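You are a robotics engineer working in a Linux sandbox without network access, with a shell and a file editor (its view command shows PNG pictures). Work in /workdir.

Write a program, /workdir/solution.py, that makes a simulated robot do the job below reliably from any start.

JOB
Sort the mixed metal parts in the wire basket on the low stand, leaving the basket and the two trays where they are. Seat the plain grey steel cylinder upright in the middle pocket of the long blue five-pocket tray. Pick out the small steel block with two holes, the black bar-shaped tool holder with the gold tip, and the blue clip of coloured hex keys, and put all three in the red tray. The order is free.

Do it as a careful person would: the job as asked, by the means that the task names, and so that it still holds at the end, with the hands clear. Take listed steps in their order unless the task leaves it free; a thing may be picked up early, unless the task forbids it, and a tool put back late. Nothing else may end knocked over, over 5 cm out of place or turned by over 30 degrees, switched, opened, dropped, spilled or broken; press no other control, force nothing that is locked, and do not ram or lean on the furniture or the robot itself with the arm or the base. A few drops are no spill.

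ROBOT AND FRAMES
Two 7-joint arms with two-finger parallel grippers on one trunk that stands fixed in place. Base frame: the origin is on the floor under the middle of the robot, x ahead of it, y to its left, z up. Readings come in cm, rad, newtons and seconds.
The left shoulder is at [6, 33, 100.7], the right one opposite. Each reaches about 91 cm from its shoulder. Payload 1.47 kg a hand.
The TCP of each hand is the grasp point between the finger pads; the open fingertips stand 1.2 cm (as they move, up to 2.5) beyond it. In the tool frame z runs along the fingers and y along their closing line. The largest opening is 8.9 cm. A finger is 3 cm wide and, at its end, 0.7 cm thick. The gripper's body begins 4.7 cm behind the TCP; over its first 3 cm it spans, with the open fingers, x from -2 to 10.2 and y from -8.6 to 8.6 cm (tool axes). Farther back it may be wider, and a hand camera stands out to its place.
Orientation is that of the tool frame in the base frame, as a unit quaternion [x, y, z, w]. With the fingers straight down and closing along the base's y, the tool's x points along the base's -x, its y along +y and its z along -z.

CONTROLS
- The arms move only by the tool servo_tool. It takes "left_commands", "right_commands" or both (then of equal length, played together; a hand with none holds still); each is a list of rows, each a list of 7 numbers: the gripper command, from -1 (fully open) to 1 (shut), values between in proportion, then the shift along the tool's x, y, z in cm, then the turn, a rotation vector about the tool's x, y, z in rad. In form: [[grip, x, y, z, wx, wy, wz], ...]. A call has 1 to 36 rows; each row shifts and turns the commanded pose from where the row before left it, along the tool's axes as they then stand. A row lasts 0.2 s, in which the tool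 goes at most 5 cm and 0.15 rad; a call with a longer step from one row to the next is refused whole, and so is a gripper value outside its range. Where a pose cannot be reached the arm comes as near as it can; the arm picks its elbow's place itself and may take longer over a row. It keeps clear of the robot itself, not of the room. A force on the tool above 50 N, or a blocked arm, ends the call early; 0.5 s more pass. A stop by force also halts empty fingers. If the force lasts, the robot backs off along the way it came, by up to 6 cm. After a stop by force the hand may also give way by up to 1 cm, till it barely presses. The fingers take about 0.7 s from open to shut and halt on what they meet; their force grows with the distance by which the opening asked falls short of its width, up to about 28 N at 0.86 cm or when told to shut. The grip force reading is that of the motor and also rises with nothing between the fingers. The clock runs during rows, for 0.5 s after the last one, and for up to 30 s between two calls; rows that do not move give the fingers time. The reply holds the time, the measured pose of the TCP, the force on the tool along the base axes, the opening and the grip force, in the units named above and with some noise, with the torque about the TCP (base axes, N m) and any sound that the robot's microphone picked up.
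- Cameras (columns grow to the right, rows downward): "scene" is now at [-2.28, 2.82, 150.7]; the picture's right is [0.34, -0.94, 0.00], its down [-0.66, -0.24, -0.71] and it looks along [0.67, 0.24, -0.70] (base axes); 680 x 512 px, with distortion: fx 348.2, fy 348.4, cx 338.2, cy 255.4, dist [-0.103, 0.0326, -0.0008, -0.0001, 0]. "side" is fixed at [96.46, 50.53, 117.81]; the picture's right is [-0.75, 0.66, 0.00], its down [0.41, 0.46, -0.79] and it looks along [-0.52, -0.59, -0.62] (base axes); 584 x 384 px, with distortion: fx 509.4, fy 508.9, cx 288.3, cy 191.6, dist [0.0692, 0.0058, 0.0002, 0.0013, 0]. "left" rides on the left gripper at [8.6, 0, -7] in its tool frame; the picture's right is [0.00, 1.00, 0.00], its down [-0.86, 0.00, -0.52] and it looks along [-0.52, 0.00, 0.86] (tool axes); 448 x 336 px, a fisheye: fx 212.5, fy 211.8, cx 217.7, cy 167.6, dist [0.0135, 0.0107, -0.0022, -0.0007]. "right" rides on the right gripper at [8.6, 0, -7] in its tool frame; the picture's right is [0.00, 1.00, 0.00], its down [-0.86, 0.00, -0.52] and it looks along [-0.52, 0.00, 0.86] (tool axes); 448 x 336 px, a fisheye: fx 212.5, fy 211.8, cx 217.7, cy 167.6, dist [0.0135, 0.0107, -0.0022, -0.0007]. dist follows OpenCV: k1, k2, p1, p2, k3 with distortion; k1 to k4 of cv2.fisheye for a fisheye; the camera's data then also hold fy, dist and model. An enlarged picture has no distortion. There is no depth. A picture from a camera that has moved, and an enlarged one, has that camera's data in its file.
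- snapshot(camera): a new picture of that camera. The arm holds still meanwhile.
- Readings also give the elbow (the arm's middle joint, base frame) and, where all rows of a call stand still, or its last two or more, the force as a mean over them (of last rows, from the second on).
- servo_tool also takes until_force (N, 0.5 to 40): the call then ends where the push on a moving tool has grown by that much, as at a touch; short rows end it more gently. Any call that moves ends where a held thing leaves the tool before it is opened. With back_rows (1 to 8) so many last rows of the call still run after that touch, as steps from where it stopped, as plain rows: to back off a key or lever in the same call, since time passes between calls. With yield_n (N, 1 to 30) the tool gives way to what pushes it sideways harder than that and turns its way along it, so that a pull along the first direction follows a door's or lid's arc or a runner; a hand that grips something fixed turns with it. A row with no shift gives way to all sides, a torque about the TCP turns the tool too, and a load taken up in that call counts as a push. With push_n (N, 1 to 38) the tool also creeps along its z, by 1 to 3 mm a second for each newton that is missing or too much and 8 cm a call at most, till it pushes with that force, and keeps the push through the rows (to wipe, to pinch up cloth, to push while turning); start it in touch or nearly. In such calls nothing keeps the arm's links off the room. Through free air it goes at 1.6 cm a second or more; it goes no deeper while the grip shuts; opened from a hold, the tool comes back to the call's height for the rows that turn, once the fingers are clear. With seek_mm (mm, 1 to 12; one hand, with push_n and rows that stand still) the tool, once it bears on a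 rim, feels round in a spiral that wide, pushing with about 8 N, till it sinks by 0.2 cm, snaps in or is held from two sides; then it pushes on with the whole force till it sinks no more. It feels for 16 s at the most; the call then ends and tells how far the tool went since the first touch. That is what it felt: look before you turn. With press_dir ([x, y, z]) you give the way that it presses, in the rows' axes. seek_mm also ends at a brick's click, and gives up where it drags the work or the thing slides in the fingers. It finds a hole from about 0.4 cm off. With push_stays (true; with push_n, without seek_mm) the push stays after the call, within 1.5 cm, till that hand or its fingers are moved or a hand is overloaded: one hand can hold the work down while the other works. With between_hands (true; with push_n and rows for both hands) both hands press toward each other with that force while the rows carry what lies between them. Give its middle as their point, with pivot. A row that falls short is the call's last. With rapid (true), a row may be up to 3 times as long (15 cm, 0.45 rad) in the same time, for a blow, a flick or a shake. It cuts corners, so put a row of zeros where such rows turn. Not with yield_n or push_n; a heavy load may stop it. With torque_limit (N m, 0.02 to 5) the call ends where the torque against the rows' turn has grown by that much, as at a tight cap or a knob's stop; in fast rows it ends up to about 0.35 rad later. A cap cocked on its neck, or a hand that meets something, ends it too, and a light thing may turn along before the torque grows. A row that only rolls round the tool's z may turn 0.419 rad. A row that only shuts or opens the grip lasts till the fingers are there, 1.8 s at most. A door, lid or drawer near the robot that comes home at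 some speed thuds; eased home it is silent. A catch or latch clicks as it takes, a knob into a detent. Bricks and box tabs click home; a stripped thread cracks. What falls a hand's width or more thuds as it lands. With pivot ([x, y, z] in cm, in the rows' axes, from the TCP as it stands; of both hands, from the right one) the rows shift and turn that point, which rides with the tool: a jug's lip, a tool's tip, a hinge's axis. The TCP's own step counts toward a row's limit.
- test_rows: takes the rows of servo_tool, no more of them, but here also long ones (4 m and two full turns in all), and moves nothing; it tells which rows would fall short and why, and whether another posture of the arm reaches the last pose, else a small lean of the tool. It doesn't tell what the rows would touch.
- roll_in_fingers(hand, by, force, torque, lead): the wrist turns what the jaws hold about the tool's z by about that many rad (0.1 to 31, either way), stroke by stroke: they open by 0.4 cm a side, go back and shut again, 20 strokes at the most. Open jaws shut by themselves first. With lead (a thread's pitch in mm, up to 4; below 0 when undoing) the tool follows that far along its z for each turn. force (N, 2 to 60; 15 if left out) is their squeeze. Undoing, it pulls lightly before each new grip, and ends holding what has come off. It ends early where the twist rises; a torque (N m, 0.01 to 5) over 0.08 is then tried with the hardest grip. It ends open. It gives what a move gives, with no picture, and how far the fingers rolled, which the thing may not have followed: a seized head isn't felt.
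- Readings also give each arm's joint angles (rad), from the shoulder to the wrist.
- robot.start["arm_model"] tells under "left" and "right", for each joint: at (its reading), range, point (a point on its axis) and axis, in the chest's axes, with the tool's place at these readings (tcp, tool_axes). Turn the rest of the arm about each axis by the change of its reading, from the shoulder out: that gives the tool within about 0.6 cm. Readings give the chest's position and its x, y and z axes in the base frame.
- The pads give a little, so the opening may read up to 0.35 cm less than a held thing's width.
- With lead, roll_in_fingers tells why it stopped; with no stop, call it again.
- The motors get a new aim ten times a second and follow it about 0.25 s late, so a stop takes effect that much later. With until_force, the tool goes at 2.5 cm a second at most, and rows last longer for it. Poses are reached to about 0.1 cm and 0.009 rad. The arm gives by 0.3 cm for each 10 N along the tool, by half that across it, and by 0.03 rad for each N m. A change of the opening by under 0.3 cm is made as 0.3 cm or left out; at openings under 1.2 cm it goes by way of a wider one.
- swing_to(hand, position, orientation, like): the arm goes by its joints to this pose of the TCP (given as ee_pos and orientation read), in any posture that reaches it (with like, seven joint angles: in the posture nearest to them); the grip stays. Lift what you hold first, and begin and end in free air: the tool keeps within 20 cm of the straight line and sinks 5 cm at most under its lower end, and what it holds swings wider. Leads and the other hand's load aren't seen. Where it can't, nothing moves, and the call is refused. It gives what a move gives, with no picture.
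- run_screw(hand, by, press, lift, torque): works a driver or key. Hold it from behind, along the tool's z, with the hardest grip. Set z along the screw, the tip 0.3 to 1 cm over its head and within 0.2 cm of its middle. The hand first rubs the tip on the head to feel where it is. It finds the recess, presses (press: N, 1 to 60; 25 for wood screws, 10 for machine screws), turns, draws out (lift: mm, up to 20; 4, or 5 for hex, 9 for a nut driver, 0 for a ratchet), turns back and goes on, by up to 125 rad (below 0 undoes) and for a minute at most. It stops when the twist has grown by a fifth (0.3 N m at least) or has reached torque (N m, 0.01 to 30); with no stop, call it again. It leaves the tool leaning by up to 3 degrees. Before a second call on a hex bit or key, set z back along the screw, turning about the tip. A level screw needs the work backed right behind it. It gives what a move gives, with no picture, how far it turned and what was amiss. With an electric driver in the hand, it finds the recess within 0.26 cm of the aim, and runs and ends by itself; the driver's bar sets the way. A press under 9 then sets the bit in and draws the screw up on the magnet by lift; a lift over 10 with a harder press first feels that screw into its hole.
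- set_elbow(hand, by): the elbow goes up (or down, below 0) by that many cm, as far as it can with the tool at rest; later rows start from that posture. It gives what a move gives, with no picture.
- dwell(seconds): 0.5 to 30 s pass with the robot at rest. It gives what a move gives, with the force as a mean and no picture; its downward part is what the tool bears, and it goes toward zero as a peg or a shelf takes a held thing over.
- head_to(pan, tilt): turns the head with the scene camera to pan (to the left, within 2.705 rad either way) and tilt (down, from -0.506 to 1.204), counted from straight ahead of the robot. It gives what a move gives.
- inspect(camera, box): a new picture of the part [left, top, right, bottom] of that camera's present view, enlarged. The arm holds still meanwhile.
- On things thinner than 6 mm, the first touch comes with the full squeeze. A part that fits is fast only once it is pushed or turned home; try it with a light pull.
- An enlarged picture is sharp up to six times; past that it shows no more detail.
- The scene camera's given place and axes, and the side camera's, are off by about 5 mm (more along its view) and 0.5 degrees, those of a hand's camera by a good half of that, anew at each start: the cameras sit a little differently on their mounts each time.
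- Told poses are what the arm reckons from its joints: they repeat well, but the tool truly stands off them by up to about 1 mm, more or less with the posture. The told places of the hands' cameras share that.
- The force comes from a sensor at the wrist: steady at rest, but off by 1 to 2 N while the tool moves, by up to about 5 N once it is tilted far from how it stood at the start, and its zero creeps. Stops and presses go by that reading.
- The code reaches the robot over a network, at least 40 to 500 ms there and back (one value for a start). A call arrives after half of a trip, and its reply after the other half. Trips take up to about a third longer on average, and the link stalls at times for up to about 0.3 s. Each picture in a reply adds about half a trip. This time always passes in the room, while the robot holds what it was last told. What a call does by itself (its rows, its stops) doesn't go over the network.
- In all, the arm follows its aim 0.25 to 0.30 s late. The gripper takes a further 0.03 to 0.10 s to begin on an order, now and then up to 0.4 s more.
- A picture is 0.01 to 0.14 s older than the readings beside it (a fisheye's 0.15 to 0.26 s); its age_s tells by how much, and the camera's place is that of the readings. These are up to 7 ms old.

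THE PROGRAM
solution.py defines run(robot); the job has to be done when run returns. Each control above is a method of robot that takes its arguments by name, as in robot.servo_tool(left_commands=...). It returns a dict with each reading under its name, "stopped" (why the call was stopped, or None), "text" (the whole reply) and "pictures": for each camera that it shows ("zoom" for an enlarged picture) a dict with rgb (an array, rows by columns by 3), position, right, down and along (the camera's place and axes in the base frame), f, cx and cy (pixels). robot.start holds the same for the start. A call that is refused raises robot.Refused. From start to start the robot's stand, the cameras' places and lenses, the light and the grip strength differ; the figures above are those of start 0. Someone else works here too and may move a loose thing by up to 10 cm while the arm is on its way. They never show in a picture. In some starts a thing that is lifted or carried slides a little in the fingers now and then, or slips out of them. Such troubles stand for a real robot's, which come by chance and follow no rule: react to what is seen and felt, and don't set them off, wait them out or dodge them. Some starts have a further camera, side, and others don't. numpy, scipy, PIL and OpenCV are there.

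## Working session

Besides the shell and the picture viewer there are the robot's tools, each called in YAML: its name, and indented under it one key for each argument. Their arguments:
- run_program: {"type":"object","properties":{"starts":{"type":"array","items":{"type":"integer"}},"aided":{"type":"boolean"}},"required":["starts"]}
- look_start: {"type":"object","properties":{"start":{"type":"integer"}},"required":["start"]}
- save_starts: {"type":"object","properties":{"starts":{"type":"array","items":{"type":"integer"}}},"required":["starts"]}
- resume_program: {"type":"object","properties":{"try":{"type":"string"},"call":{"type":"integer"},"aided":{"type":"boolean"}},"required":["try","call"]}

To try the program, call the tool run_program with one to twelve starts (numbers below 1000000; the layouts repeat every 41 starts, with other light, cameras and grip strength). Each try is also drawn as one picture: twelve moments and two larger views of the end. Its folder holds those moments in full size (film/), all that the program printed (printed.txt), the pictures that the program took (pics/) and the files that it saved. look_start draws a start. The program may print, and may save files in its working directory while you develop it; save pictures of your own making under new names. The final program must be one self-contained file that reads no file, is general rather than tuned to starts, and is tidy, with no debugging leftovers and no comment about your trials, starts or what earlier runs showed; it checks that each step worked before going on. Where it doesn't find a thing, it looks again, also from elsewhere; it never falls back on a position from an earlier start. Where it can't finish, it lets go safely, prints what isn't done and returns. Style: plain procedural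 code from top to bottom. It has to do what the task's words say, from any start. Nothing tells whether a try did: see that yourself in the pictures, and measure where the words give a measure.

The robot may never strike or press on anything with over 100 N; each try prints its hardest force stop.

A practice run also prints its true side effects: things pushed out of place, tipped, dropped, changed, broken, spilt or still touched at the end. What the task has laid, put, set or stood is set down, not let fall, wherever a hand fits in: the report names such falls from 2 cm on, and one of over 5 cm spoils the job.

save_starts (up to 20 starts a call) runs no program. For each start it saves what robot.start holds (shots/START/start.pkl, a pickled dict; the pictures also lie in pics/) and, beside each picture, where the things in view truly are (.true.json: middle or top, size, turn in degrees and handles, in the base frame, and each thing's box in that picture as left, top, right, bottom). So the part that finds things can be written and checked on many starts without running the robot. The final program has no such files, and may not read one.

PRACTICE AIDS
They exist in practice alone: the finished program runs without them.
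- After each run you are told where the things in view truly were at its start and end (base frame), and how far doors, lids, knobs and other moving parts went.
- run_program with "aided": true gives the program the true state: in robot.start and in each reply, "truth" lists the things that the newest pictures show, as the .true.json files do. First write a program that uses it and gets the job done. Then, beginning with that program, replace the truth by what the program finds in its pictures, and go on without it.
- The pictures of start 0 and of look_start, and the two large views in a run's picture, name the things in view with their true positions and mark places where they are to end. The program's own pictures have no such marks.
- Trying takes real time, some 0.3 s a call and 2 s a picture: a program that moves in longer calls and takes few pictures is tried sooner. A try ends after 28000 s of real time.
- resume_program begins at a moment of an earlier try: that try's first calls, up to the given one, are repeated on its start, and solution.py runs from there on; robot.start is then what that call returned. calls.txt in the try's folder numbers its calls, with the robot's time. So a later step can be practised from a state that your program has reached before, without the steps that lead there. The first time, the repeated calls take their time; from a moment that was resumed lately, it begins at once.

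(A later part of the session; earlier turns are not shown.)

```bash
cd /workdir; ls; wc -l src/*; cat src/a_head.py src/b_geom.py
```

```text
dev
pics
runs
shots
solution.py
src
start0
tmp
   66 src/a_head.py
  269 src/b_geom.py
  296 src/c_vision.py
  256 src/d_plan.py
  143 src/e_move.py
  182 src/g_task.py
 1212 total
"""Sort the parts in the wire basket: the cylinder into the middle pocket, the rest into the red tray.

Lengths are in cm and angles in rad. A pose is a 4 x 4 matrix in the base frame. Each thing's own
frame sits in its middle, with x along its length and z up when it lies or stands as usual.
"""
from itertools import product
from types import SimpleNamespace

import cv2
import numpy as np
from scipy.ndimage import gaussian_filter1d, maximum_filter1d
from scipy.spatial.transform import Rotation

# ---------------------------------------------------------------- what is known about the things

SIZE = {
    "keys": np.array([10.5, 3.6, 2.8]),
    "block": np.array([5.6, 2.6, 1.8]),
    "holder": np.array([12.0, 2.0, 2.0]),
    "cylinder": np.array([4.5, 4.5, 6.0]),
    "red": np.array([17.0, 9.0, 4.0]),
    "blue": np.array([25.6, 5.4, 1.6]),
}
WEIGHT = {"keys": 1.6, "block": 2.0, "holder": 3.7, "cylinder": 7.3}
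WORDS = {"keys": "hex key clip", "block": "steel block", "holder": "tool holder",
         "cylinder": "steel cylinder", "red": "red tray", "blue": "pocket tray"}
PARTS = ("keys", "block", "holder", "cylinder")
WALL = 0.3                            # walls of both trays, and the red tray's floor
POCKET_FLOOR = 0.4
RIM = np.array([27.8, 17.5, 14.4])    # the basket's rim: half length, half width, height
RIM_RADIUS = 0.45
TRAY_SIDE = {"keys": 1, "block": -1}  # the red tray's wall that a part lies against

# ---------------------------------------------------------------- and about the robot

SHOULDER = {"left": np.array([6.0, 33.0, 100.7]), "right": np.array([6.0, -33.0, 100.7])}
UPPER_ARM, FOREARM = 29.76, 35.11     # shoulder to elbow, and elbow to wrist joint
FOREARM_KINK = 0.223                  # between the latter line and the forearm's axis
WRIST_BACK, WRIST_ASIDE = 24.67, 7.6  # the wrist joint behind the TCP and off the tool's axis
WRIST_RADIUS = 3.9
FULL_OPENING = 8.9
PAD_HALF, FINGER = 1.55, 1.4           # half a pad's width, and a finger's thickness
TILTS = np.radians([-20, -10, 0, 8, 15, 19, 23, 27, 31, 35])
HOVER = 4.4                           # the height over a grasp from which the hand takes a last look
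RISES = (0.0, HOVER / 2, HOVER)
RELEASE = 0.5                         # how much the fingers open to let go
TOUCH, BUMP = 2.0, 4.0                # the forces (N) that end a careful move and a low travel
PARK_HEIGHT = 92.0
GATE_HEIGHT = 22.0                    # over the basket's floor, where the elbow may swing
ELBOW_UP = [0.0, -0.3, 0.0, 2.4, 0.0, 0.8, 0.0]
CORNERS = np.array(list(product((-1.0, 1.0), repeat=3)))
UP = np.array([0.0, 0.0, 1.0])

# ---------------------------------------------------------------- and about pictures

COLOURS = ["red", "blue", "yellow", "grey", "dark", "shine", "black", "any"]
ALIKE = {"keys": ["blue"], "blue": ["keys"], "block": ["cylinder", "holder"], "cylinder": ["block", "holder"]}
RUN = 14                              # points along each short run of an edge
COARSE, FINE = (1.2, 0.7), (0.4, 0.3)  # how far from an edge the picture is searched, step by step
FREE = np.diag([1.0, 1.0, 1.0, 0.3, 0.3, 0.3])
FLAT, LEVEL = FREE[[0, 1, 5]], FREE[[0, 1, 2, 5]]


class Trouble(Exception):
    """A step did not work; the job looks again and starts that step anew."""


# ---------------------------------------------------------------- poses


def shift(x=0.0, y=0.0, z=0.0):
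    pose = np.eye(4)
    pose[:3, 3] = x, y, z
    return pose


def turn(x=0.0, y=0.0, z=0.0):
    pose = np.eye(4)
    pose[:3, :3] = Rotation.from_rotvec([x, y, z]).as_matrix()
    return pose


def nudged(pose, step):
    """The pose shifted by step[:3] and turned about its own middle by step[3:], in base axes."""
    result = turn(*step[3:6]) @ pose
    result[:3, 3] = pose[:3, 3] + step[:3]
    return result


def raised(poses, height):
    return shift(z=height) @ poses


def carried(pose, points):
    return np.asarray(points) @ pose[:3, :3].T + pose[:3, 3]


def heading(pose):
    return np.arctan2(pose[1, 0], pose[0, 0])


def lean(tilt):
    """The tool with its camera ahead and its fingers down, leaning forward by tilt."""
    return turn(y=-tilt) @ turn(x=np.pi)


def difference(start, end):
    """The shift and the rotation vector, in base axes, that lead from one pose to another."""
    return np.r_[end[:3, 3] - start[:3, 3], Rotation.from_matrix(end[:3, :3] @ start[:3, :3].T).as_rotvec()]


def between(start, end, step, swing):
    """Poses on the straight way to end, at most step cm and swing rad apart."""
    way = difference(start, end)
    count = int(max(1, np.ceil(np.linalg.norm(way[:3]) / step), np.ceil(np.linalg.norm(way[3:]) / swing)))
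    return [nudged(start, way * (i + 1) / count) for i in range(count)]


def half_height(name, pose):
    """How far a thing in this pose reaches below its middle."""
    if name == "cylinder":
        return SIZE[name][2] / 2 * abs(pose[2, 2]) + SIZE[name][0] / 2 * np.hypot(pose[2, 0], pose[2, 1])
    return np.abs(pose[2, :3]) @ SIZE[name] / 2


def lying_frames(name, pose):
    """The thing's frame renamed so that z is its most upward axis, with the sizes along the new axes.

    There is one for each way that x can point; the fingers close along y.
    """
    if name == "cylinder":
        axis = pose[:3, 2] * np.sign(pose[2, 2] + 1e-9)
        frame = pose.copy()
        if axis[2] > 0.7:
            across = np.cross(axis, [1.0, 0.0, 0.0])
            across /= np.linalg.norm(across)
            frame[:3, :3] = np.column_stack([np.cross(across, axis), across, axis])
            return [(frame @ turn(z=angle), SIZE[name]) for angle in np.radians(range(0, 360, 15))]
        across = np.cross(UP, axis) / np.linalg.norm(axis[:2])
        frame[:3, :3] = np.column_stack([axis, across, np.cross(axis, across)])
        return [(frame @ turn(z=angle), SIZE[name][::-1]) for angle in (0, np.pi)]
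    top = np.argmax(np.abs(pose[2, :3]))
    frames = []
    for first, sign in product([k for k in range(3) if k != top], (1, -1)):
        x, z = pose[:3, first] * sign, pose[:3, top] * np.sign(pose[2, top])
        frame = pose.copy()
        frame[:3, :3] = np.column_stack([x, np.cross(z, x), z])
        frames.append((frame, SIZE[name][[first, 3 - first - top, top]]))
    return frames


# ---------------------------------------------------------------- shapes as boxes, and gaps between them


def spans(*limits):
    """Middles and half sizes of boxes given as (x0, x1, y0, y1, z0, z1)."""
    limits = np.array(limits, float).reshape(-1, 3, 2)
    return limits.mean(2), np.abs(limits[:, :, 1] - limits[:, :, 0]) / 2


def fingertip(width):
    """How far the fingertips stand beyond the TCP; they swing back as they open."""
    return np.sqrt(5.47 ** 2 - (width / 2 - 0.75) ** 2) - 2.9


def hand_shape(width):
    tip, inner = fingertip(width), width / 2
    knuckle = np.interp(width, [0, 3.3, 5.6, 8.9], [5.3, 6.7, 7.7, 8.6])
    limits = []
    for s in (1, -1):
        limits += [(-PAD_HALF, PAD_HALF, s * inner, s * (inner + 0.7), tip - 4.1, tip),
                   (-0.85, 0.85, s * (inner + 0.7), s * (inner + 1.4), tip - 4.1, tip - 0.75),
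                   (-1.4, 1.4, s * (inner + 0.3), s * (inner + 1.9), tip - 6.5, tip - 4.0),
                   (-1.0, 1.0, s * (inner + 1.5), s * (inner + 3.2), tip - 7.0, tip - 4.8),
                   (-0.7, 0.7, s * (inner + 3.0), s * knuckle, tip - 11.0, tip - 5.8)]
    limits += [(-2.9, 2.9, -5.2, 5.2, -8, -4.7), (-3.35, 3.35, -5.2, 5.2, -12, -8),
               (-3.8, 3.8, -5.2, 5.2, -15.5, -12), (-3.8, 3.8, -5.4, 3.8, -21.5, -15.5),
               (-5.7, -3.3, -2.2, 2.2, -12, -8),
               (7.4, 10.9, -1.5, 1.5, -10.0, -6.7), (3.3, 8.0, -0.6, 0.6, -12.8, -9)]
    return spans(*limits)


def thing_boxes(name, pose):
    """A thing as a list of (pose, half size)."""
    half = SIZE[name] / 2
    if name == "cylinder":
        return [(pose @ turn(z=k * np.pi / 4), half * [1, np.tan(np.pi / 8), 1]) for k in range(4)]
    if name != "red":
        return [(pose, half)]
    x, y, z = half
    middles, halves = spans((-x, x, -y, y, -z, WALL - z), (-x, x, y - WALL, y, -z, z), (-x, x, -y, WALL - y, -z, z),
                            (x - WALL, x, -y, y, -z, z), (-x, WALL - x, -y, y, -z, z))
    return [(pose @ shift(*middle), size) for middle, size in zip(middles, halves)]


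def basket_boxes(basket):
    """The basket's four walls, its handles, and the room taken by the bracket beside it."""
    x, y, z = RIM
    r = RIM_RADIUS
    limits = [(14, x + 10, -y - 9, -y - 3.6, z + 6.5, z + 12)]
    for s in (1, -1):
        limits += [(-x, x, s * (y - r), s * (y + r), 0, z + r - 0.15), (s * (x - r), s * (x + r), -y, y, 0, z + r),
                   (s * x, s * (x + 1.7), -12, 12, z, z + 6.8)]
    return [(basket @ shift(*middle), size) for middle, size in zip(*spans(*limits))]


def surroundings(job, without=(), room=0.15):
    """Everything that hand and load must keep off, each box with the room to be left around it."""
    boxes = [(job.basket @ shift(z=-5), np.array([RIM[0], RIM[1], 5.0]), 0.2)]
    boxes += [(*box, 0.5) for box in basket_boxes(job.basket)]
    for name, pose in job.poses.items():
        if name not in without:
            boxes += [(*box, room) for box in thing_boxes(name, pose)]
    return boxes


def gaps(poses, shape, boxes):
    """For each pose of a shape, its least spare distance from the boxes (separating axes)."""
    poses = np.asarray(poses, np.float32).reshape(-1, 4, 4)
    middles, halves = (np.asarray(part, np.float32).reshape(-1, 3) for part in shape)
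    least = np.full(len(poses), 9.0, np.float32)
    own_axes = np.broadcast_to(np.eye(3, dtype=np.float32), (len(poses), 3, 3))
    for pose, half, room in boxes:
        axes = pose[:3, :3].T.astype(np.float32) @ poses[:, :3, :3]
        offset = (pose[:3, 3].astype(np.float32) - poses[:, None, :3, 3]) @ poses[:, :3, :3]
        mixed = np.cross(own_axes[:, :, None], axes[:, None]).reshape(-1, 9, 3)
        length = np.linalg.norm(mixed, axis=2, keepdims=True)
        lines = np.concatenate([own_axes, axes, np.where(length > 0.02, mixed / (length + 1e-9), axes[:, :1])], 1)
        extent = np.abs(lines @ axes.transpose(0, 2, 1)) @ half.astype(np.float32)
        apart = np.abs(lines @ offset.transpose(0, 2, 1) - lines @ middles.T) - np.abs(lines) @ halves.T
        least = np.minimum(least, (apart - extent[:, :, None]).max(1).min(1) - room)
    return least


def thing_gaps(name, poses, boxes):
    return np.min([gaps(poses @ pose, (np.zeros(3), half), boxes) for pose, half in thing_boxes(name, np.eye(4))], 0)


def unit(vectors):
    return vectors / (np.linalg.norm(vectors, axis=-1, keepdims=True) + 1e-9)


def spare_reach(hand, tools):
    """The reach left at each tool pose; below zero also where the wrist would twist or lean too far."""
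    tools = np.reshape(tools, (-1, 4, 4))
    back = SHOULDER[hand] - tools[:, :3, 3] + WRIST_BACK * tools[:, :3, 2]
    along = np.sum(back * tools[:, :3, 2], 1)
    aside = np.linalg.norm(back - along[:, None] * tools[:, :3, 2], axis=1)
    spare = UPPER_ARM + FOREARM - 0.25 - np.hypot(along, aside - WRIST_ASIDE)
    facing = np.sum(unit(tools[:, :2, 3] - SHOULDER[hand][:2]) * tools[:, :2, 0], 1)
    return np.where((facing > -0.55) & (tools[:, 2, 2] < -0.7), spare, -9.0)


def wrist_gaps(job, tools, joint, hinge, forearm):
    """The spare room between the wrist, taken as a few balls, and what stands up around the basket."""
    behind = tools[:, :3, 3] - WRIST_BACK * tools[:, :3, 2]
    balls = np.stack([behind + 4.2 * tools[:, :3, 2], behind - 1.6 * tools[:, :3, 2], joint + 3 * hinge, joint - hinge,
                      joint - 5 * hinge, joint - 4 * hinge + 6 * forearm, joint + 12 * forearm], 1)
    outside = [np.abs(carried(np.linalg.inv(pose), balls)) - half for pose, half in basket_boxes(job.basket)]
    return np.linalg.norm(np.maximum(outside, 0), axis=3).min((0, 2)) - WRIST_RADIUS - 0.5


def wrist_posture(hand, tools, swivel):
    """The wrist's joint, its hinge and the forearm's direction, with the elbow turned so far from straight up."""
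    z = tools[:, :3, 2]
    joint = behind = tools[:, :3, 3] - WRIST_BACK * z
    for _ in range(4):
        back = SHOULDER[hand] - joint
        length = np.linalg.norm(back, axis=1, keepdims=True)
        bend = np.arccos(np.minimum((FOREARM ** 2 + length ** 2 - UPPER_ARM ** 2) / (2 * FOREARM * length), 1))
        left = unit(np.cross(back, UP))
        elbow = np.cross(left, back / length) * np.cos(swivel) + left * np.sin(swivel)
        forearm = back / length * np.cos(bend + FOREARM_KINK) + elbow * np.sin(bend + FOREARM_KINK)
        hinge = unit(np.cross(z, forearm))
        joint = behind + WRIST_ASIDE * np.cross(hinge, z)
    return joint, hinge, forearm


def hand_gaps(job, hand, tools, width, boxes):
    """The spare room of the hand among the boxes, and of the wrist in the better of two postures."""
    tools = np.reshape(tools, (-1, 4, 4))
    wrist = np.maximum(*[wrist_gaps(job, tools, *wrist_posture(hand, tools, swivel)) for swivel in (0.0, 0.3)])
    return np.minimum(gaps(tools, hand_shape(width), boxes), wrist - 0.3)


# ---------------------------------------------------------------- the arm's joints


def arm_pose(job, hand, joints):
    """The tool's pose at these joint angles, the joints' points and axes, and how the joints move the tool."""
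    model = job.robot.start["arm_model"][hand]
    points, axes = np.array([*model["point"], model["tcp"]]), np.array([*model["axis"], *model["tool_axes"]])
    for i, change in enumerate(joints - model["at"]):
        rotation = cv2.Rodrigues(axes[i] * change)[0]
        points[i + 1:] = (points[i + 1:] - points[i]) @ rotation.T + points[i]
        axes[i + 1:] = axes[i + 1:] @ rotation.T
    points += job.robot.start["chest position"]
    tool = shift(*points[7])
    tool[:3, :3] = axes[7:].T
    return tool, points, axes, np.r_[np.cross(axes[:7], points[7] - points[:7]).T, axes[:7].T]


def joints_at(job, hand, joints, goal):
    """The joint angles at a pose near by: the arm gets there with the least turn of its joints."""
    for _ in range(2):
        tool, _, _, slopes = arm_pose(job, hand, joints)
        damping = np.diag([0.3] * 3 + [3e-5] * 3)
        joints = joints + slopes.T @ np.linalg.solve(slopes @ slopes.T + damping, difference(tool, goal))
    return joints


def arm_room(job, hand, joints, way):
    """The least spare room of the wrist as the arm goes through the poses of the way from these joint angles."""
    states = []
    for before, after in zip(way, way[1:]):
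        for pose in between(before, after, 2.0, 0.1):
            joints = joints_at(job, hand, joints, pose)
            _, points, axes, _ = arm_pose(job, hand, joints)
            states.append((pose, points[5], axes[5], -axes[4]))
    return wrist_gaps(job, *map(np.array, zip(*states))).min()


def postures(job, hand, joints):
    """Other joint angles for the same pose of the tool, with the elbow swung ever farther to either side."""
    tool = arm_pose(job, hand, joints)[0]
    found = []
    for sign in (1, -1):
        swung, direction = joints, sign * np.eye(7)[2]
        for count in range(1, 31):
            free = np.linalg.svd(arm_pose(job, hand, swung)[3])[2][-1]
            direction = free * np.sign(free @ direction)
            swung = joints_at(job, hand, swung + 0.1 * direction, tool)
            if count % 3 == 0 and abs(swung[2]) < 0.9 and np.abs(swung[[4, 6]]).max() < 2.6:
                found.append(swung)
    return found
```

```bash
cd /workdir; cat src/c_vision.py
```

```text
# ---------------------------------------------------------------- the things' edges, as the cameras see them


def runs_between(start, end, length):
    """Evenly spaced values from start to end, in runs that cover at most 2 cm of the length each."""
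    count = int(np.ceil(length / 2.0 - 1e-6))
    share = (np.arange(count * RUN).reshape(count, RUN, 1) + 0.5) / max(count * RUN, 1)
    return start + share * (np.asarray(end) - start)


def slab(colour, half, radius=0.0, pose=np.eye(4)):
    """The edges of a box with rounded upright corners; one without height is a mark on a face.

    Each edge is a run of points, the normals of the two faces that meet there and the way outward, a length, a colour.
    """
    def facing(angle):
        return np.concatenate([np.cos(angle), np.sin(angle), 0 * angle], -1)

    height = half[2] * UP
    middles = np.array([[1, 1, 0], [-1, 1, 0], [-1, -1, 0], [1, -1, 0], [1, 1, 0]]) * (np.array(half) - radius)
    outline, edges = [], []
    for quarter, (middle, following) in enumerate(zip(middles, middles[1:])):
        angles = np.linspace(quarter, quarter + 1, 9 if radius else 2)[:, None] * np.pi / 2
        outline += [(middle + radius * normals, normals)
                    for normals in facing(runs_between(angles[0], angles[-1], radius * np.pi / 2))]
        outline += [(points + radius * facing(angles[-1]), facing(angles[-1]))
                    for points in runs_between(middle, following, np.linalg.norm(following - middle))]
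        for one, other in zip(facing(angles), facing(angles[1:])):
            edges += [(middle + radius * unit(one + other) + points, one, other, one + other)
                      for points in runs_between(-height, height, 2 * half[2])]
    for points, normals in outline:
        if half[2]:
            edges += [(points + s * height, normals, s * UP, normals + s * UP) for s in (1, -1)]
        else:
            edges += [(points, UP, UP, normals)]
    return [(carried(pose, points), [(normal + 0 * points) @ pose[:3, :3].T for normal in normals],
             np.linalg.norm(np.diff(points, axis=0), axis=1).sum(), COLOURS.index(colour)) for points, *normals in edges]


def edge_models():
    """The edges of everything that is looked for, each in its own frame; the fingers are fully open."""
    sideways = turn(x=np.pi / 2)
    slabs = {
        "keys": [slab("blue", (5.22, 1.33, 0.23), 0.25, shift(y=y) @ sideways) for y in (1.55, -1.55)]
        + [slab("yellow", (3.8, 0.36, 0.2), 0.0, shift(-0.5, -0.85, 0.95))],
        "block": [slab("grey", SIZE["block"] / 2 - 0.03)]
        + [slab("dark", (0.59, 0.59, 0), 0.59, shift(x, 0, 0.9)) for x in (0.72, -1.48)],
        "holder": [slab("dark", SIZE["holder"] / 2), slab("yellow", (0.6, 0.6, 0.15), 0.0, shift(5.6, -0.3, 1.15))],
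        "cylinder": [slab("grey", (2.22, 2.22, 2.93), 2.22)],
        "red": [slab("red", SIZE["red"] / 2, 1.1), slab("any", (8.2, 4.2, 0), 0.8, shift(z=2))],
        "blue": [slab("blue", SIZE["blue"] / 2)]
        + [slab("any", (2.38, 2.4, 0), 0.0, shift(5.06 * k, 0, 0.8)) for k in range(-2, 3)],
        "basket": [slab("shine", (RIM[0], 0.35, 0.35), 0.0, shift(0, s * RIM[1], RIM[2])) for s in (1, -1)]
        + [slab("shine", (0.35, RIM[1], 0.35), 0.0, shift(s * RIM[0], 0, RIM[2])) for s in (1, -1)],
        "fingers": [slab("black", (1.45, 1.86, 0), 0.3, shift(0, s * 4.47, -0.83) @ turn(x=s * np.pi / 2)) for s in (1, -1)]
        + [slab("black", (1.5, 0.23, 0.6), 0.0, shift(0, s * 4.98, 0.45)) for s in (1, -1)],
    }
    return {name: [np.array(column) for column in zip(*sum(parts, []))] for name, parts in slabs.items()}


# ---------------------------------------------------------------- pictures


def camera_pose(picture):
    pose = shift(*picture["position"])
    pose[:3, :3] = np.column_stack([picture["right"], picture["down"], picture["along"]])
    return pose


def project(picture, camera, points):
    """The pixels at which a camera in this pose sees the points."""
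    local = carried(np.linalg.inv(camera), points)
    if picture.get("model") == "fisheye":
        angle = np.arctan2(np.linalg.norm(local[..., :2], axis=-1, keepdims=True), local[..., 2:])
        flat = unit(local[..., :2]) * angle * np.polyval([*picture["dist"][::-1], 1], angle ** 2)
    else:
        flat = local[..., :2] / np.maximum(local[..., 2:], 0.1)
    return flat * [picture["f"], picture.get("fy", picture["f"])] + [picture["cx"], picture["cy"]]


def colour_maps(rgb, scale):
    """How much each pixel looks like each of the COLOURS; scale is in pixels per cm. Steel is told from mesh as plain."""
    def above(value, level, spread):
        return np.clip(0.5 + (value - level) / spread, 0, 1)

    def disc(size):
        return cv2.getStructuringElement(cv2.MORPH_ELLIPSE, (2 * max(int(size * scale / 2), 2) + 1,) * 2)

    r, g, b = cv2.split(cv2.GaussianBlur(rgb, (0, 0), max(0.6, 0.03 * scale)))
    grey = (r + g + b) / 3
    red, blue = above((r - g - abs(g - b)) / (r + 25), 0.2, 0.2), above((b - r) / (b + 150), 0.1, 0.05)
    yellow = above((np.minimum(r, g) - b) / (r + 40), 0.25, 0.16)
    green = above((g - np.maximum(r, b)) / (g + 40), 0.12, 0.1)
    wires = cv2.morphologyEx(grey, cv2.MORPH_TOPHAT, disc(0.45)) / (grey + 25)
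    mesh = cv2.morphologyEx(cv2.morphologyEx(wires, cv2.MORPH_CLOSE, disc(0.65)), cv2.MORPH_OPEN, disc(0.45))
    plain = 1 - np.max([above(mesh / (np.percentile(mesh, 80) + 0.01), 0.42, 0.4), red, blue, yellow, green], 0)
    dark = plain * above(4 * (b - g) - g, -30, 24) * above(-g, -90, 20)
    shine = above(cv2.morphologyEx(grey, cv2.MORPH_TOPHAT, disc(2.2)), 60, 100) * above(grey, 130, 100)
    return cv2.merge([red, blue, yellow, plain, dark, shine, above(-grey, -25, 50)])


def view_of(job, camera, picture, distance):
    """A picture balanced on its grey parts, with its camera's pose, its colour maps, and the hand that is in it."""
    rgb = picture["rgb"].astype(np.float32)
    neutral = rgb[np.ptp(rgb, axis=2) < 0.3 * rgb.max(2)]
    rgb *= 128 / neutral[neutral[:, 1] >= np.median(neutral[:, 1])].mean(0)
    hand = []
    if camera in SHOULDER:
        hand = [(job.aim[camera] @ shift(*middle), half + 0.15)
                for middle, half in zip(*hand_shape(job.now[camera + "_width"]))]
    return SimpleNamespace(picture=picture, pose=camera_pose(picture) @ job.mounts.get(camera, np.eye(4)), hand=hand,
                           rgb=np.sqrt(rgb / 255), maps=colour_maps(rgb, picture["f"] / distance))


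def sample(view, image, points):
    """The image's values at points of the room; not a number where they are outside the picture."""
    pixels = project(view.picture, view.pose, points).astype(np.float32)
    values = cv2.remap(image, pixels.reshape(-1, *pixels.shape[-2:]), None, cv2.INTER_LINEAR, borderValue=[np.nan] * 4)
    return values.reshape(*pixels.shape[:-1], -1)


def covered(view, points, boxes, depth):
    """Which points' lines of sight meet a box before this share of the way to them."""
    found = np.zeros(points.shape[:-1], bool)
    for pose, half in boxes:
        eye = (view.pose[:3, 3] - pose[:3, 3]) @ pose[:3, :3]
        way = (points - view.pose[:3, 3]) @ pose[:3, :3] + 1e-9
        middle, spread = -eye / way, np.abs(half / way)
        enter = (middle - spread).max(-1)
        found |= (enter > 0) & (enter < np.minimum((middle + spread).min(-1), depth))
    return found


# ---------------------------------------------------------------- fitting a thing's edges to pictures


def edge_clues(job, view, name, pose, offsets, fine):
    """For each visible run of edge: how much the picture changes at offsets across it, how a step of the pose
    moves it, and its length; also the length of all runs in the picture, hidden or not.

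    A coarse look wants the thing's colour to end at its outline; a fine one takes any change at any edge.
    """
    points, normals, lengths, colours = job.edges[name]
    points, normals = carried(pose, points), normals @ pose[:3, :3].T
    sight = unit(points - view.pose[:3, 3])
    front = np.sum(normals[:, :2] * sight[:, None], -1) < 0
    bend = np.sum(normals[:, 0] * normals[:, 1], -1)
    seen = (front[:, 0] != front[:, 1]) | (front.all(1) & ((bend > 0.999) | (fine & (bend < 0.5))))
    seen &= (fine | (colours != COLOURS.index("any"))[:, None]) & np.isfinite(sample(view, view.rgb, points)[..., 0])
    total = lengths @ seen.mean(1)
    seen[seen] = ~covered(view, points[seen], view.hand, np.inf)
    for other in job.poses.keys() - {name}:
        blends = not fine and other in ALIKE.get(name, ())
        depth = np.where(blends & (colours == colours[0]), np.inf, 0.99).repeat(seen.sum(1))
        seen[seen] = ~covered(view, points[seen], thing_boxes(other, job.poses[other]), depth)
    keep = seen.sum(1) > RUN / 2
    if not keep.any():
        return np.zeros((0, len(offsets))), np.zeros((0, 6)), np.zeros(0), [total]
    points, share = points[keep], (seen[keep] / seen[keep].sum(1, keepdims=True))[..., None]
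    outward = unit(np.cross(np.gradient(points, axis=1), sight[keep]))
    outward *= np.where(np.sum(outward * normals[keep, 2], -1, keepdims=True) < 0, -1, 1)
    strips = points[:, :, None] + outward[:, :, None] * offsets[:, None]
    if fine:
        values = sample(view, view.rgb, strips)
        roughness = np.abs(np.diff(values, axis=1, prepend=values[:, 1:2])).mean(-1, keepdims=True)
        profile = np.sum(np.concatenate([values, 3 * roughness], -1) * share[..., None], 1)
        change = np.linalg.norm(gaussian_filter1d(profile, 2.5, 1, order=1, mode="nearest"), axis=-1) * 25
    else:
        profile = np.sum(sample(view, view.maps, strips)[np.arange(keep.sum()), :, :, colours[keep]] * share, 1)
        change = -gaussian_filter1d(profile, 2.5, 1, order=1, mode="nearest") * 6.3
    slopes = np.sum(np.concatenate([outward, np.cross(points - pose[:3, 3], outward)], -1) * share, 1)
    return np.clip(np.nan_to_num(change), 0, 1), slopes, (lengths * seen.mean(1))[keep], [total]


def all_clues(job, views, *details):
    return map(np.concatenate, zip(*(edge_clues(job, view, *details) for view in views)))


def fit(job, views, name, pose, freedom, reaches=COARSE + FINE):
    """Move a pose, by the steps in the rows of freedom, till the thing's edges meet those in the views."""
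    for reach in reaches:
        offsets = np.linspace(-reach, reach, 41)
        change, slopes, lengths, _ = all_clues(job, views, name, pose, offsets, reach in FINE)
        peaks = change * (change == maximum_filter1d(change, 5, 1))
        peaks[:, [0, -1]] = 0
        slopes, step = slopes @ freedom.T, np.zeros(len(freedom))
        for spread in np.geomspace(reach, reach / 5, 6):
            weights = peaks * np.exp(-0.5 * ((offsets - (slopes @ step)[:, None]) / spread) ** 2)
            weighted = slopes.T * lengths * weights.max(1) ** 2
            step = np.linalg.solve(weighted @ slopes + 0.1 * np.eye(len(step)), weighted @ offsets[weights.argmax(1)])
        pose = nudged(pose, step @ freedom)
    return pose


def match(job, views, name, pose):
    """How well the thing's outline and edges in this pose show in the views, from 0 to 1."""
    score = 1.0
    for fine in (False, True):
        change, _, lengths, totals = all_clues(job, views, name, pose, np.linspace(-1, 1, 41) * (0.7 if fine else 1), fine)
        score *= change[:, 20] @ lengths / (0.7 * lengths.sum() + 0.3 * totals.sum() + 2)
    return np.sqrt(score)


def search(job, views, name, frame, area, size):
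    """The pose in the frame's level plane, within the area, in which a flat outline of this size is seen best."""
    cell = 0.8 if name == "basket" else 0.3
    grid = np.stack(np.meshgrid(*(np.arange(-half, half, cell) for half in area), [0.0]), -1)[:, :, 0]
    points, layers = carried(frame, grid), []
    for view in views:
        layer = sample(view, view.maps, points)
        own = layer[..., job.edges[name][3][0]]
        for other in job.poses.keys() & ALIKE.get(name, ()):
            own *= ~covered(view, points, thing_boxes(other, job.poses[other]), np.inf)
        layers.append(np.maximum(own, layer[..., job.edges[name][3][-1] % len(layer.T)]) if name == "keys" else own)
    seen = np.float32(np.nansum(layers, 0) / np.maximum(np.isfinite(layers).sum(0), 1))
    count = int(np.hypot(size[0], size[1]) / 2 / cell) + 5
    patch = np.stack(np.meshgrid(*[np.arange(-count, count + 1) * cell] * 2), -1)
    radius = size[0] / 2 if size[0] == size[1] else 0.0
    best = -np.inf, None
    for yaw in [0.0] if radius else np.arange(0, np.pi, min(6 * cell / size[0], 0.15)):
        beyond = np.abs(patch @ turn(z=yaw)[:2, :2]) - size[:2] / 2 + radius
        distance = (np.linalg.norm(beyond, axis=-1) - radius if radius else beyond.max(-1)) / (1.4 * cell)
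        weights = np.exp(-distance ** 2 / 2) * (1 if name == "basket" else -distance)
        scores = cv2.filter2D(seen, -1, weights / np.abs(weights).sum(), borderType=cv2.BORDER_CONSTANT)
        if scores.max() > best[0]:
            best = scores.max(), frame @ shift(*grid.reshape(-1, 3)[scores.argmax()]) @ turn(z=yaw)
    return best


def resting(job, name, pose):
    """The pose nearest to this one in which the thing lies flat on the basket's floor or on a tray's."""
    level = job.basket[2, 3]
    for tray, floor in (("red", WALL), ("blue", POCKET_FLOOR)):
        if tray != name and tray in job.poses and is_over(job, tray, pose):
            level += floor
    top = lying_frames(name, pose)[0][0][:3, 2]
    flat = nudged(pose, np.r_[0, 0, 0, unit(np.cross(top, UP)) * np.arccos(min(top[2], 1))])
    return raised(flat, level + half_height(name, flat) - flat[2, 3])


def is_over(job, tray, poses):
    return np.all(np.abs((np.linalg.inv(job.poses[tray]) @ poses)[..., :2, 3]) < SIZE[tray][:2] / 2, axis=-1)


def farthest_move(name, pose, other):
    """How far apart two poses of a thing are at its corners, or for the cylinder at the ends of its axis."""
    corners = CORNERS * SIZE[name] / 2 * (UP if name == "cylinder" else 1)
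    return np.linalg.norm(carried(pose, corners) - carried(other, corners), axis=1).max()


def locate(job, views, name, expected):
    """A thing's pose in the basket and how well it shows. It is taken to lie flat unless that clearly fits worse."""
    def score(pose):
        return match(job, views, name, pose)

    ways, flips = [turn()], [turn()]
    if name == "cylinder":
        ways += [turn(y=np.pi / 2)]
    elif name in PARTS:
        ways, flips = ways + [turn(x=np.pi / 2)], [turn(x=x) @ turn(z=z) for x, z in product((0, np.pi), repeat=2)]
    guesses = [] if expected is None else [expected]
    for way, level in product(ways, (0.0, 2.0) if name in PARTS else (0.0,)):
        size = np.abs(way[:3, :3].round()) @ SIZE[name]
        top = search(job, views, name, raised(job.basket, level + size[2]), RIM[:2] - 1, size)[1]
        guesses += [raised(top, -size[2] / 2) @ way]
    flats, loose = [], []
    for guess in guesses:
        for found, pose, freedom in ((flats, resting(job, name, guess), FLAT), (loose, guess, FREE)):
            pose = fit(job, views, name, pose, FLAT, COARSE)
            found.append(fit(job, views, name, max((pose @ flip for flip in flips), key=score), freedom))
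    loose = max(loose, key=score)
    flat = max(flats + [fit(job, views, name, resting(job, name, loose), FLAT)], key=score)
    if farthest_move(name, loose, flat) < 0.5 or score(flat) > 0.87 * score(loose):
        return flat, score(flat)
    return loose, score(loose)


def refit(job, views, name, guesses, freedom):
    """The best of the fits that start at these poses, and how well it shows."""
    poses = [fit(job, views, name, pose, freedom, reaches) for pose in guesses for reaches in (FINE, COARSE + FINE)]
    scores = [match(job, views, name, pose) for pose in poses]
    return poses[np.argmax(scores)], max(scores)


def locate_held(job, view, name, tool, expected):
    """The pose of a thing between the pads, where it can slide and swing, and how well it shows."""
    across = tool[:3, 1]
    ahead = unit(np.cross(across, UP))
    level = np.array([[*ahead, 0, 0, 0], [*across, 0, 0, 0]])
    steady, score = refit(job, [view], name, [expected], level)
    pads = tool @ shift(z=1.5)
    guesses = [raised(pads @ turn(y=swing) @ np.linalg.inv(pads) @ expected, -slide)
               for swing, slide in product((0, 0.25, -0.25, 0.5, -0.5), (0, 0.9, 1.8))]
    loose, better = refit(job, [view], name, guesses, np.array([level[0], FREE[2], [0, 0, 0, *(0.3 * across)]]))
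    return (steady, score) if score > 0.9 * better else (loose, better)
```

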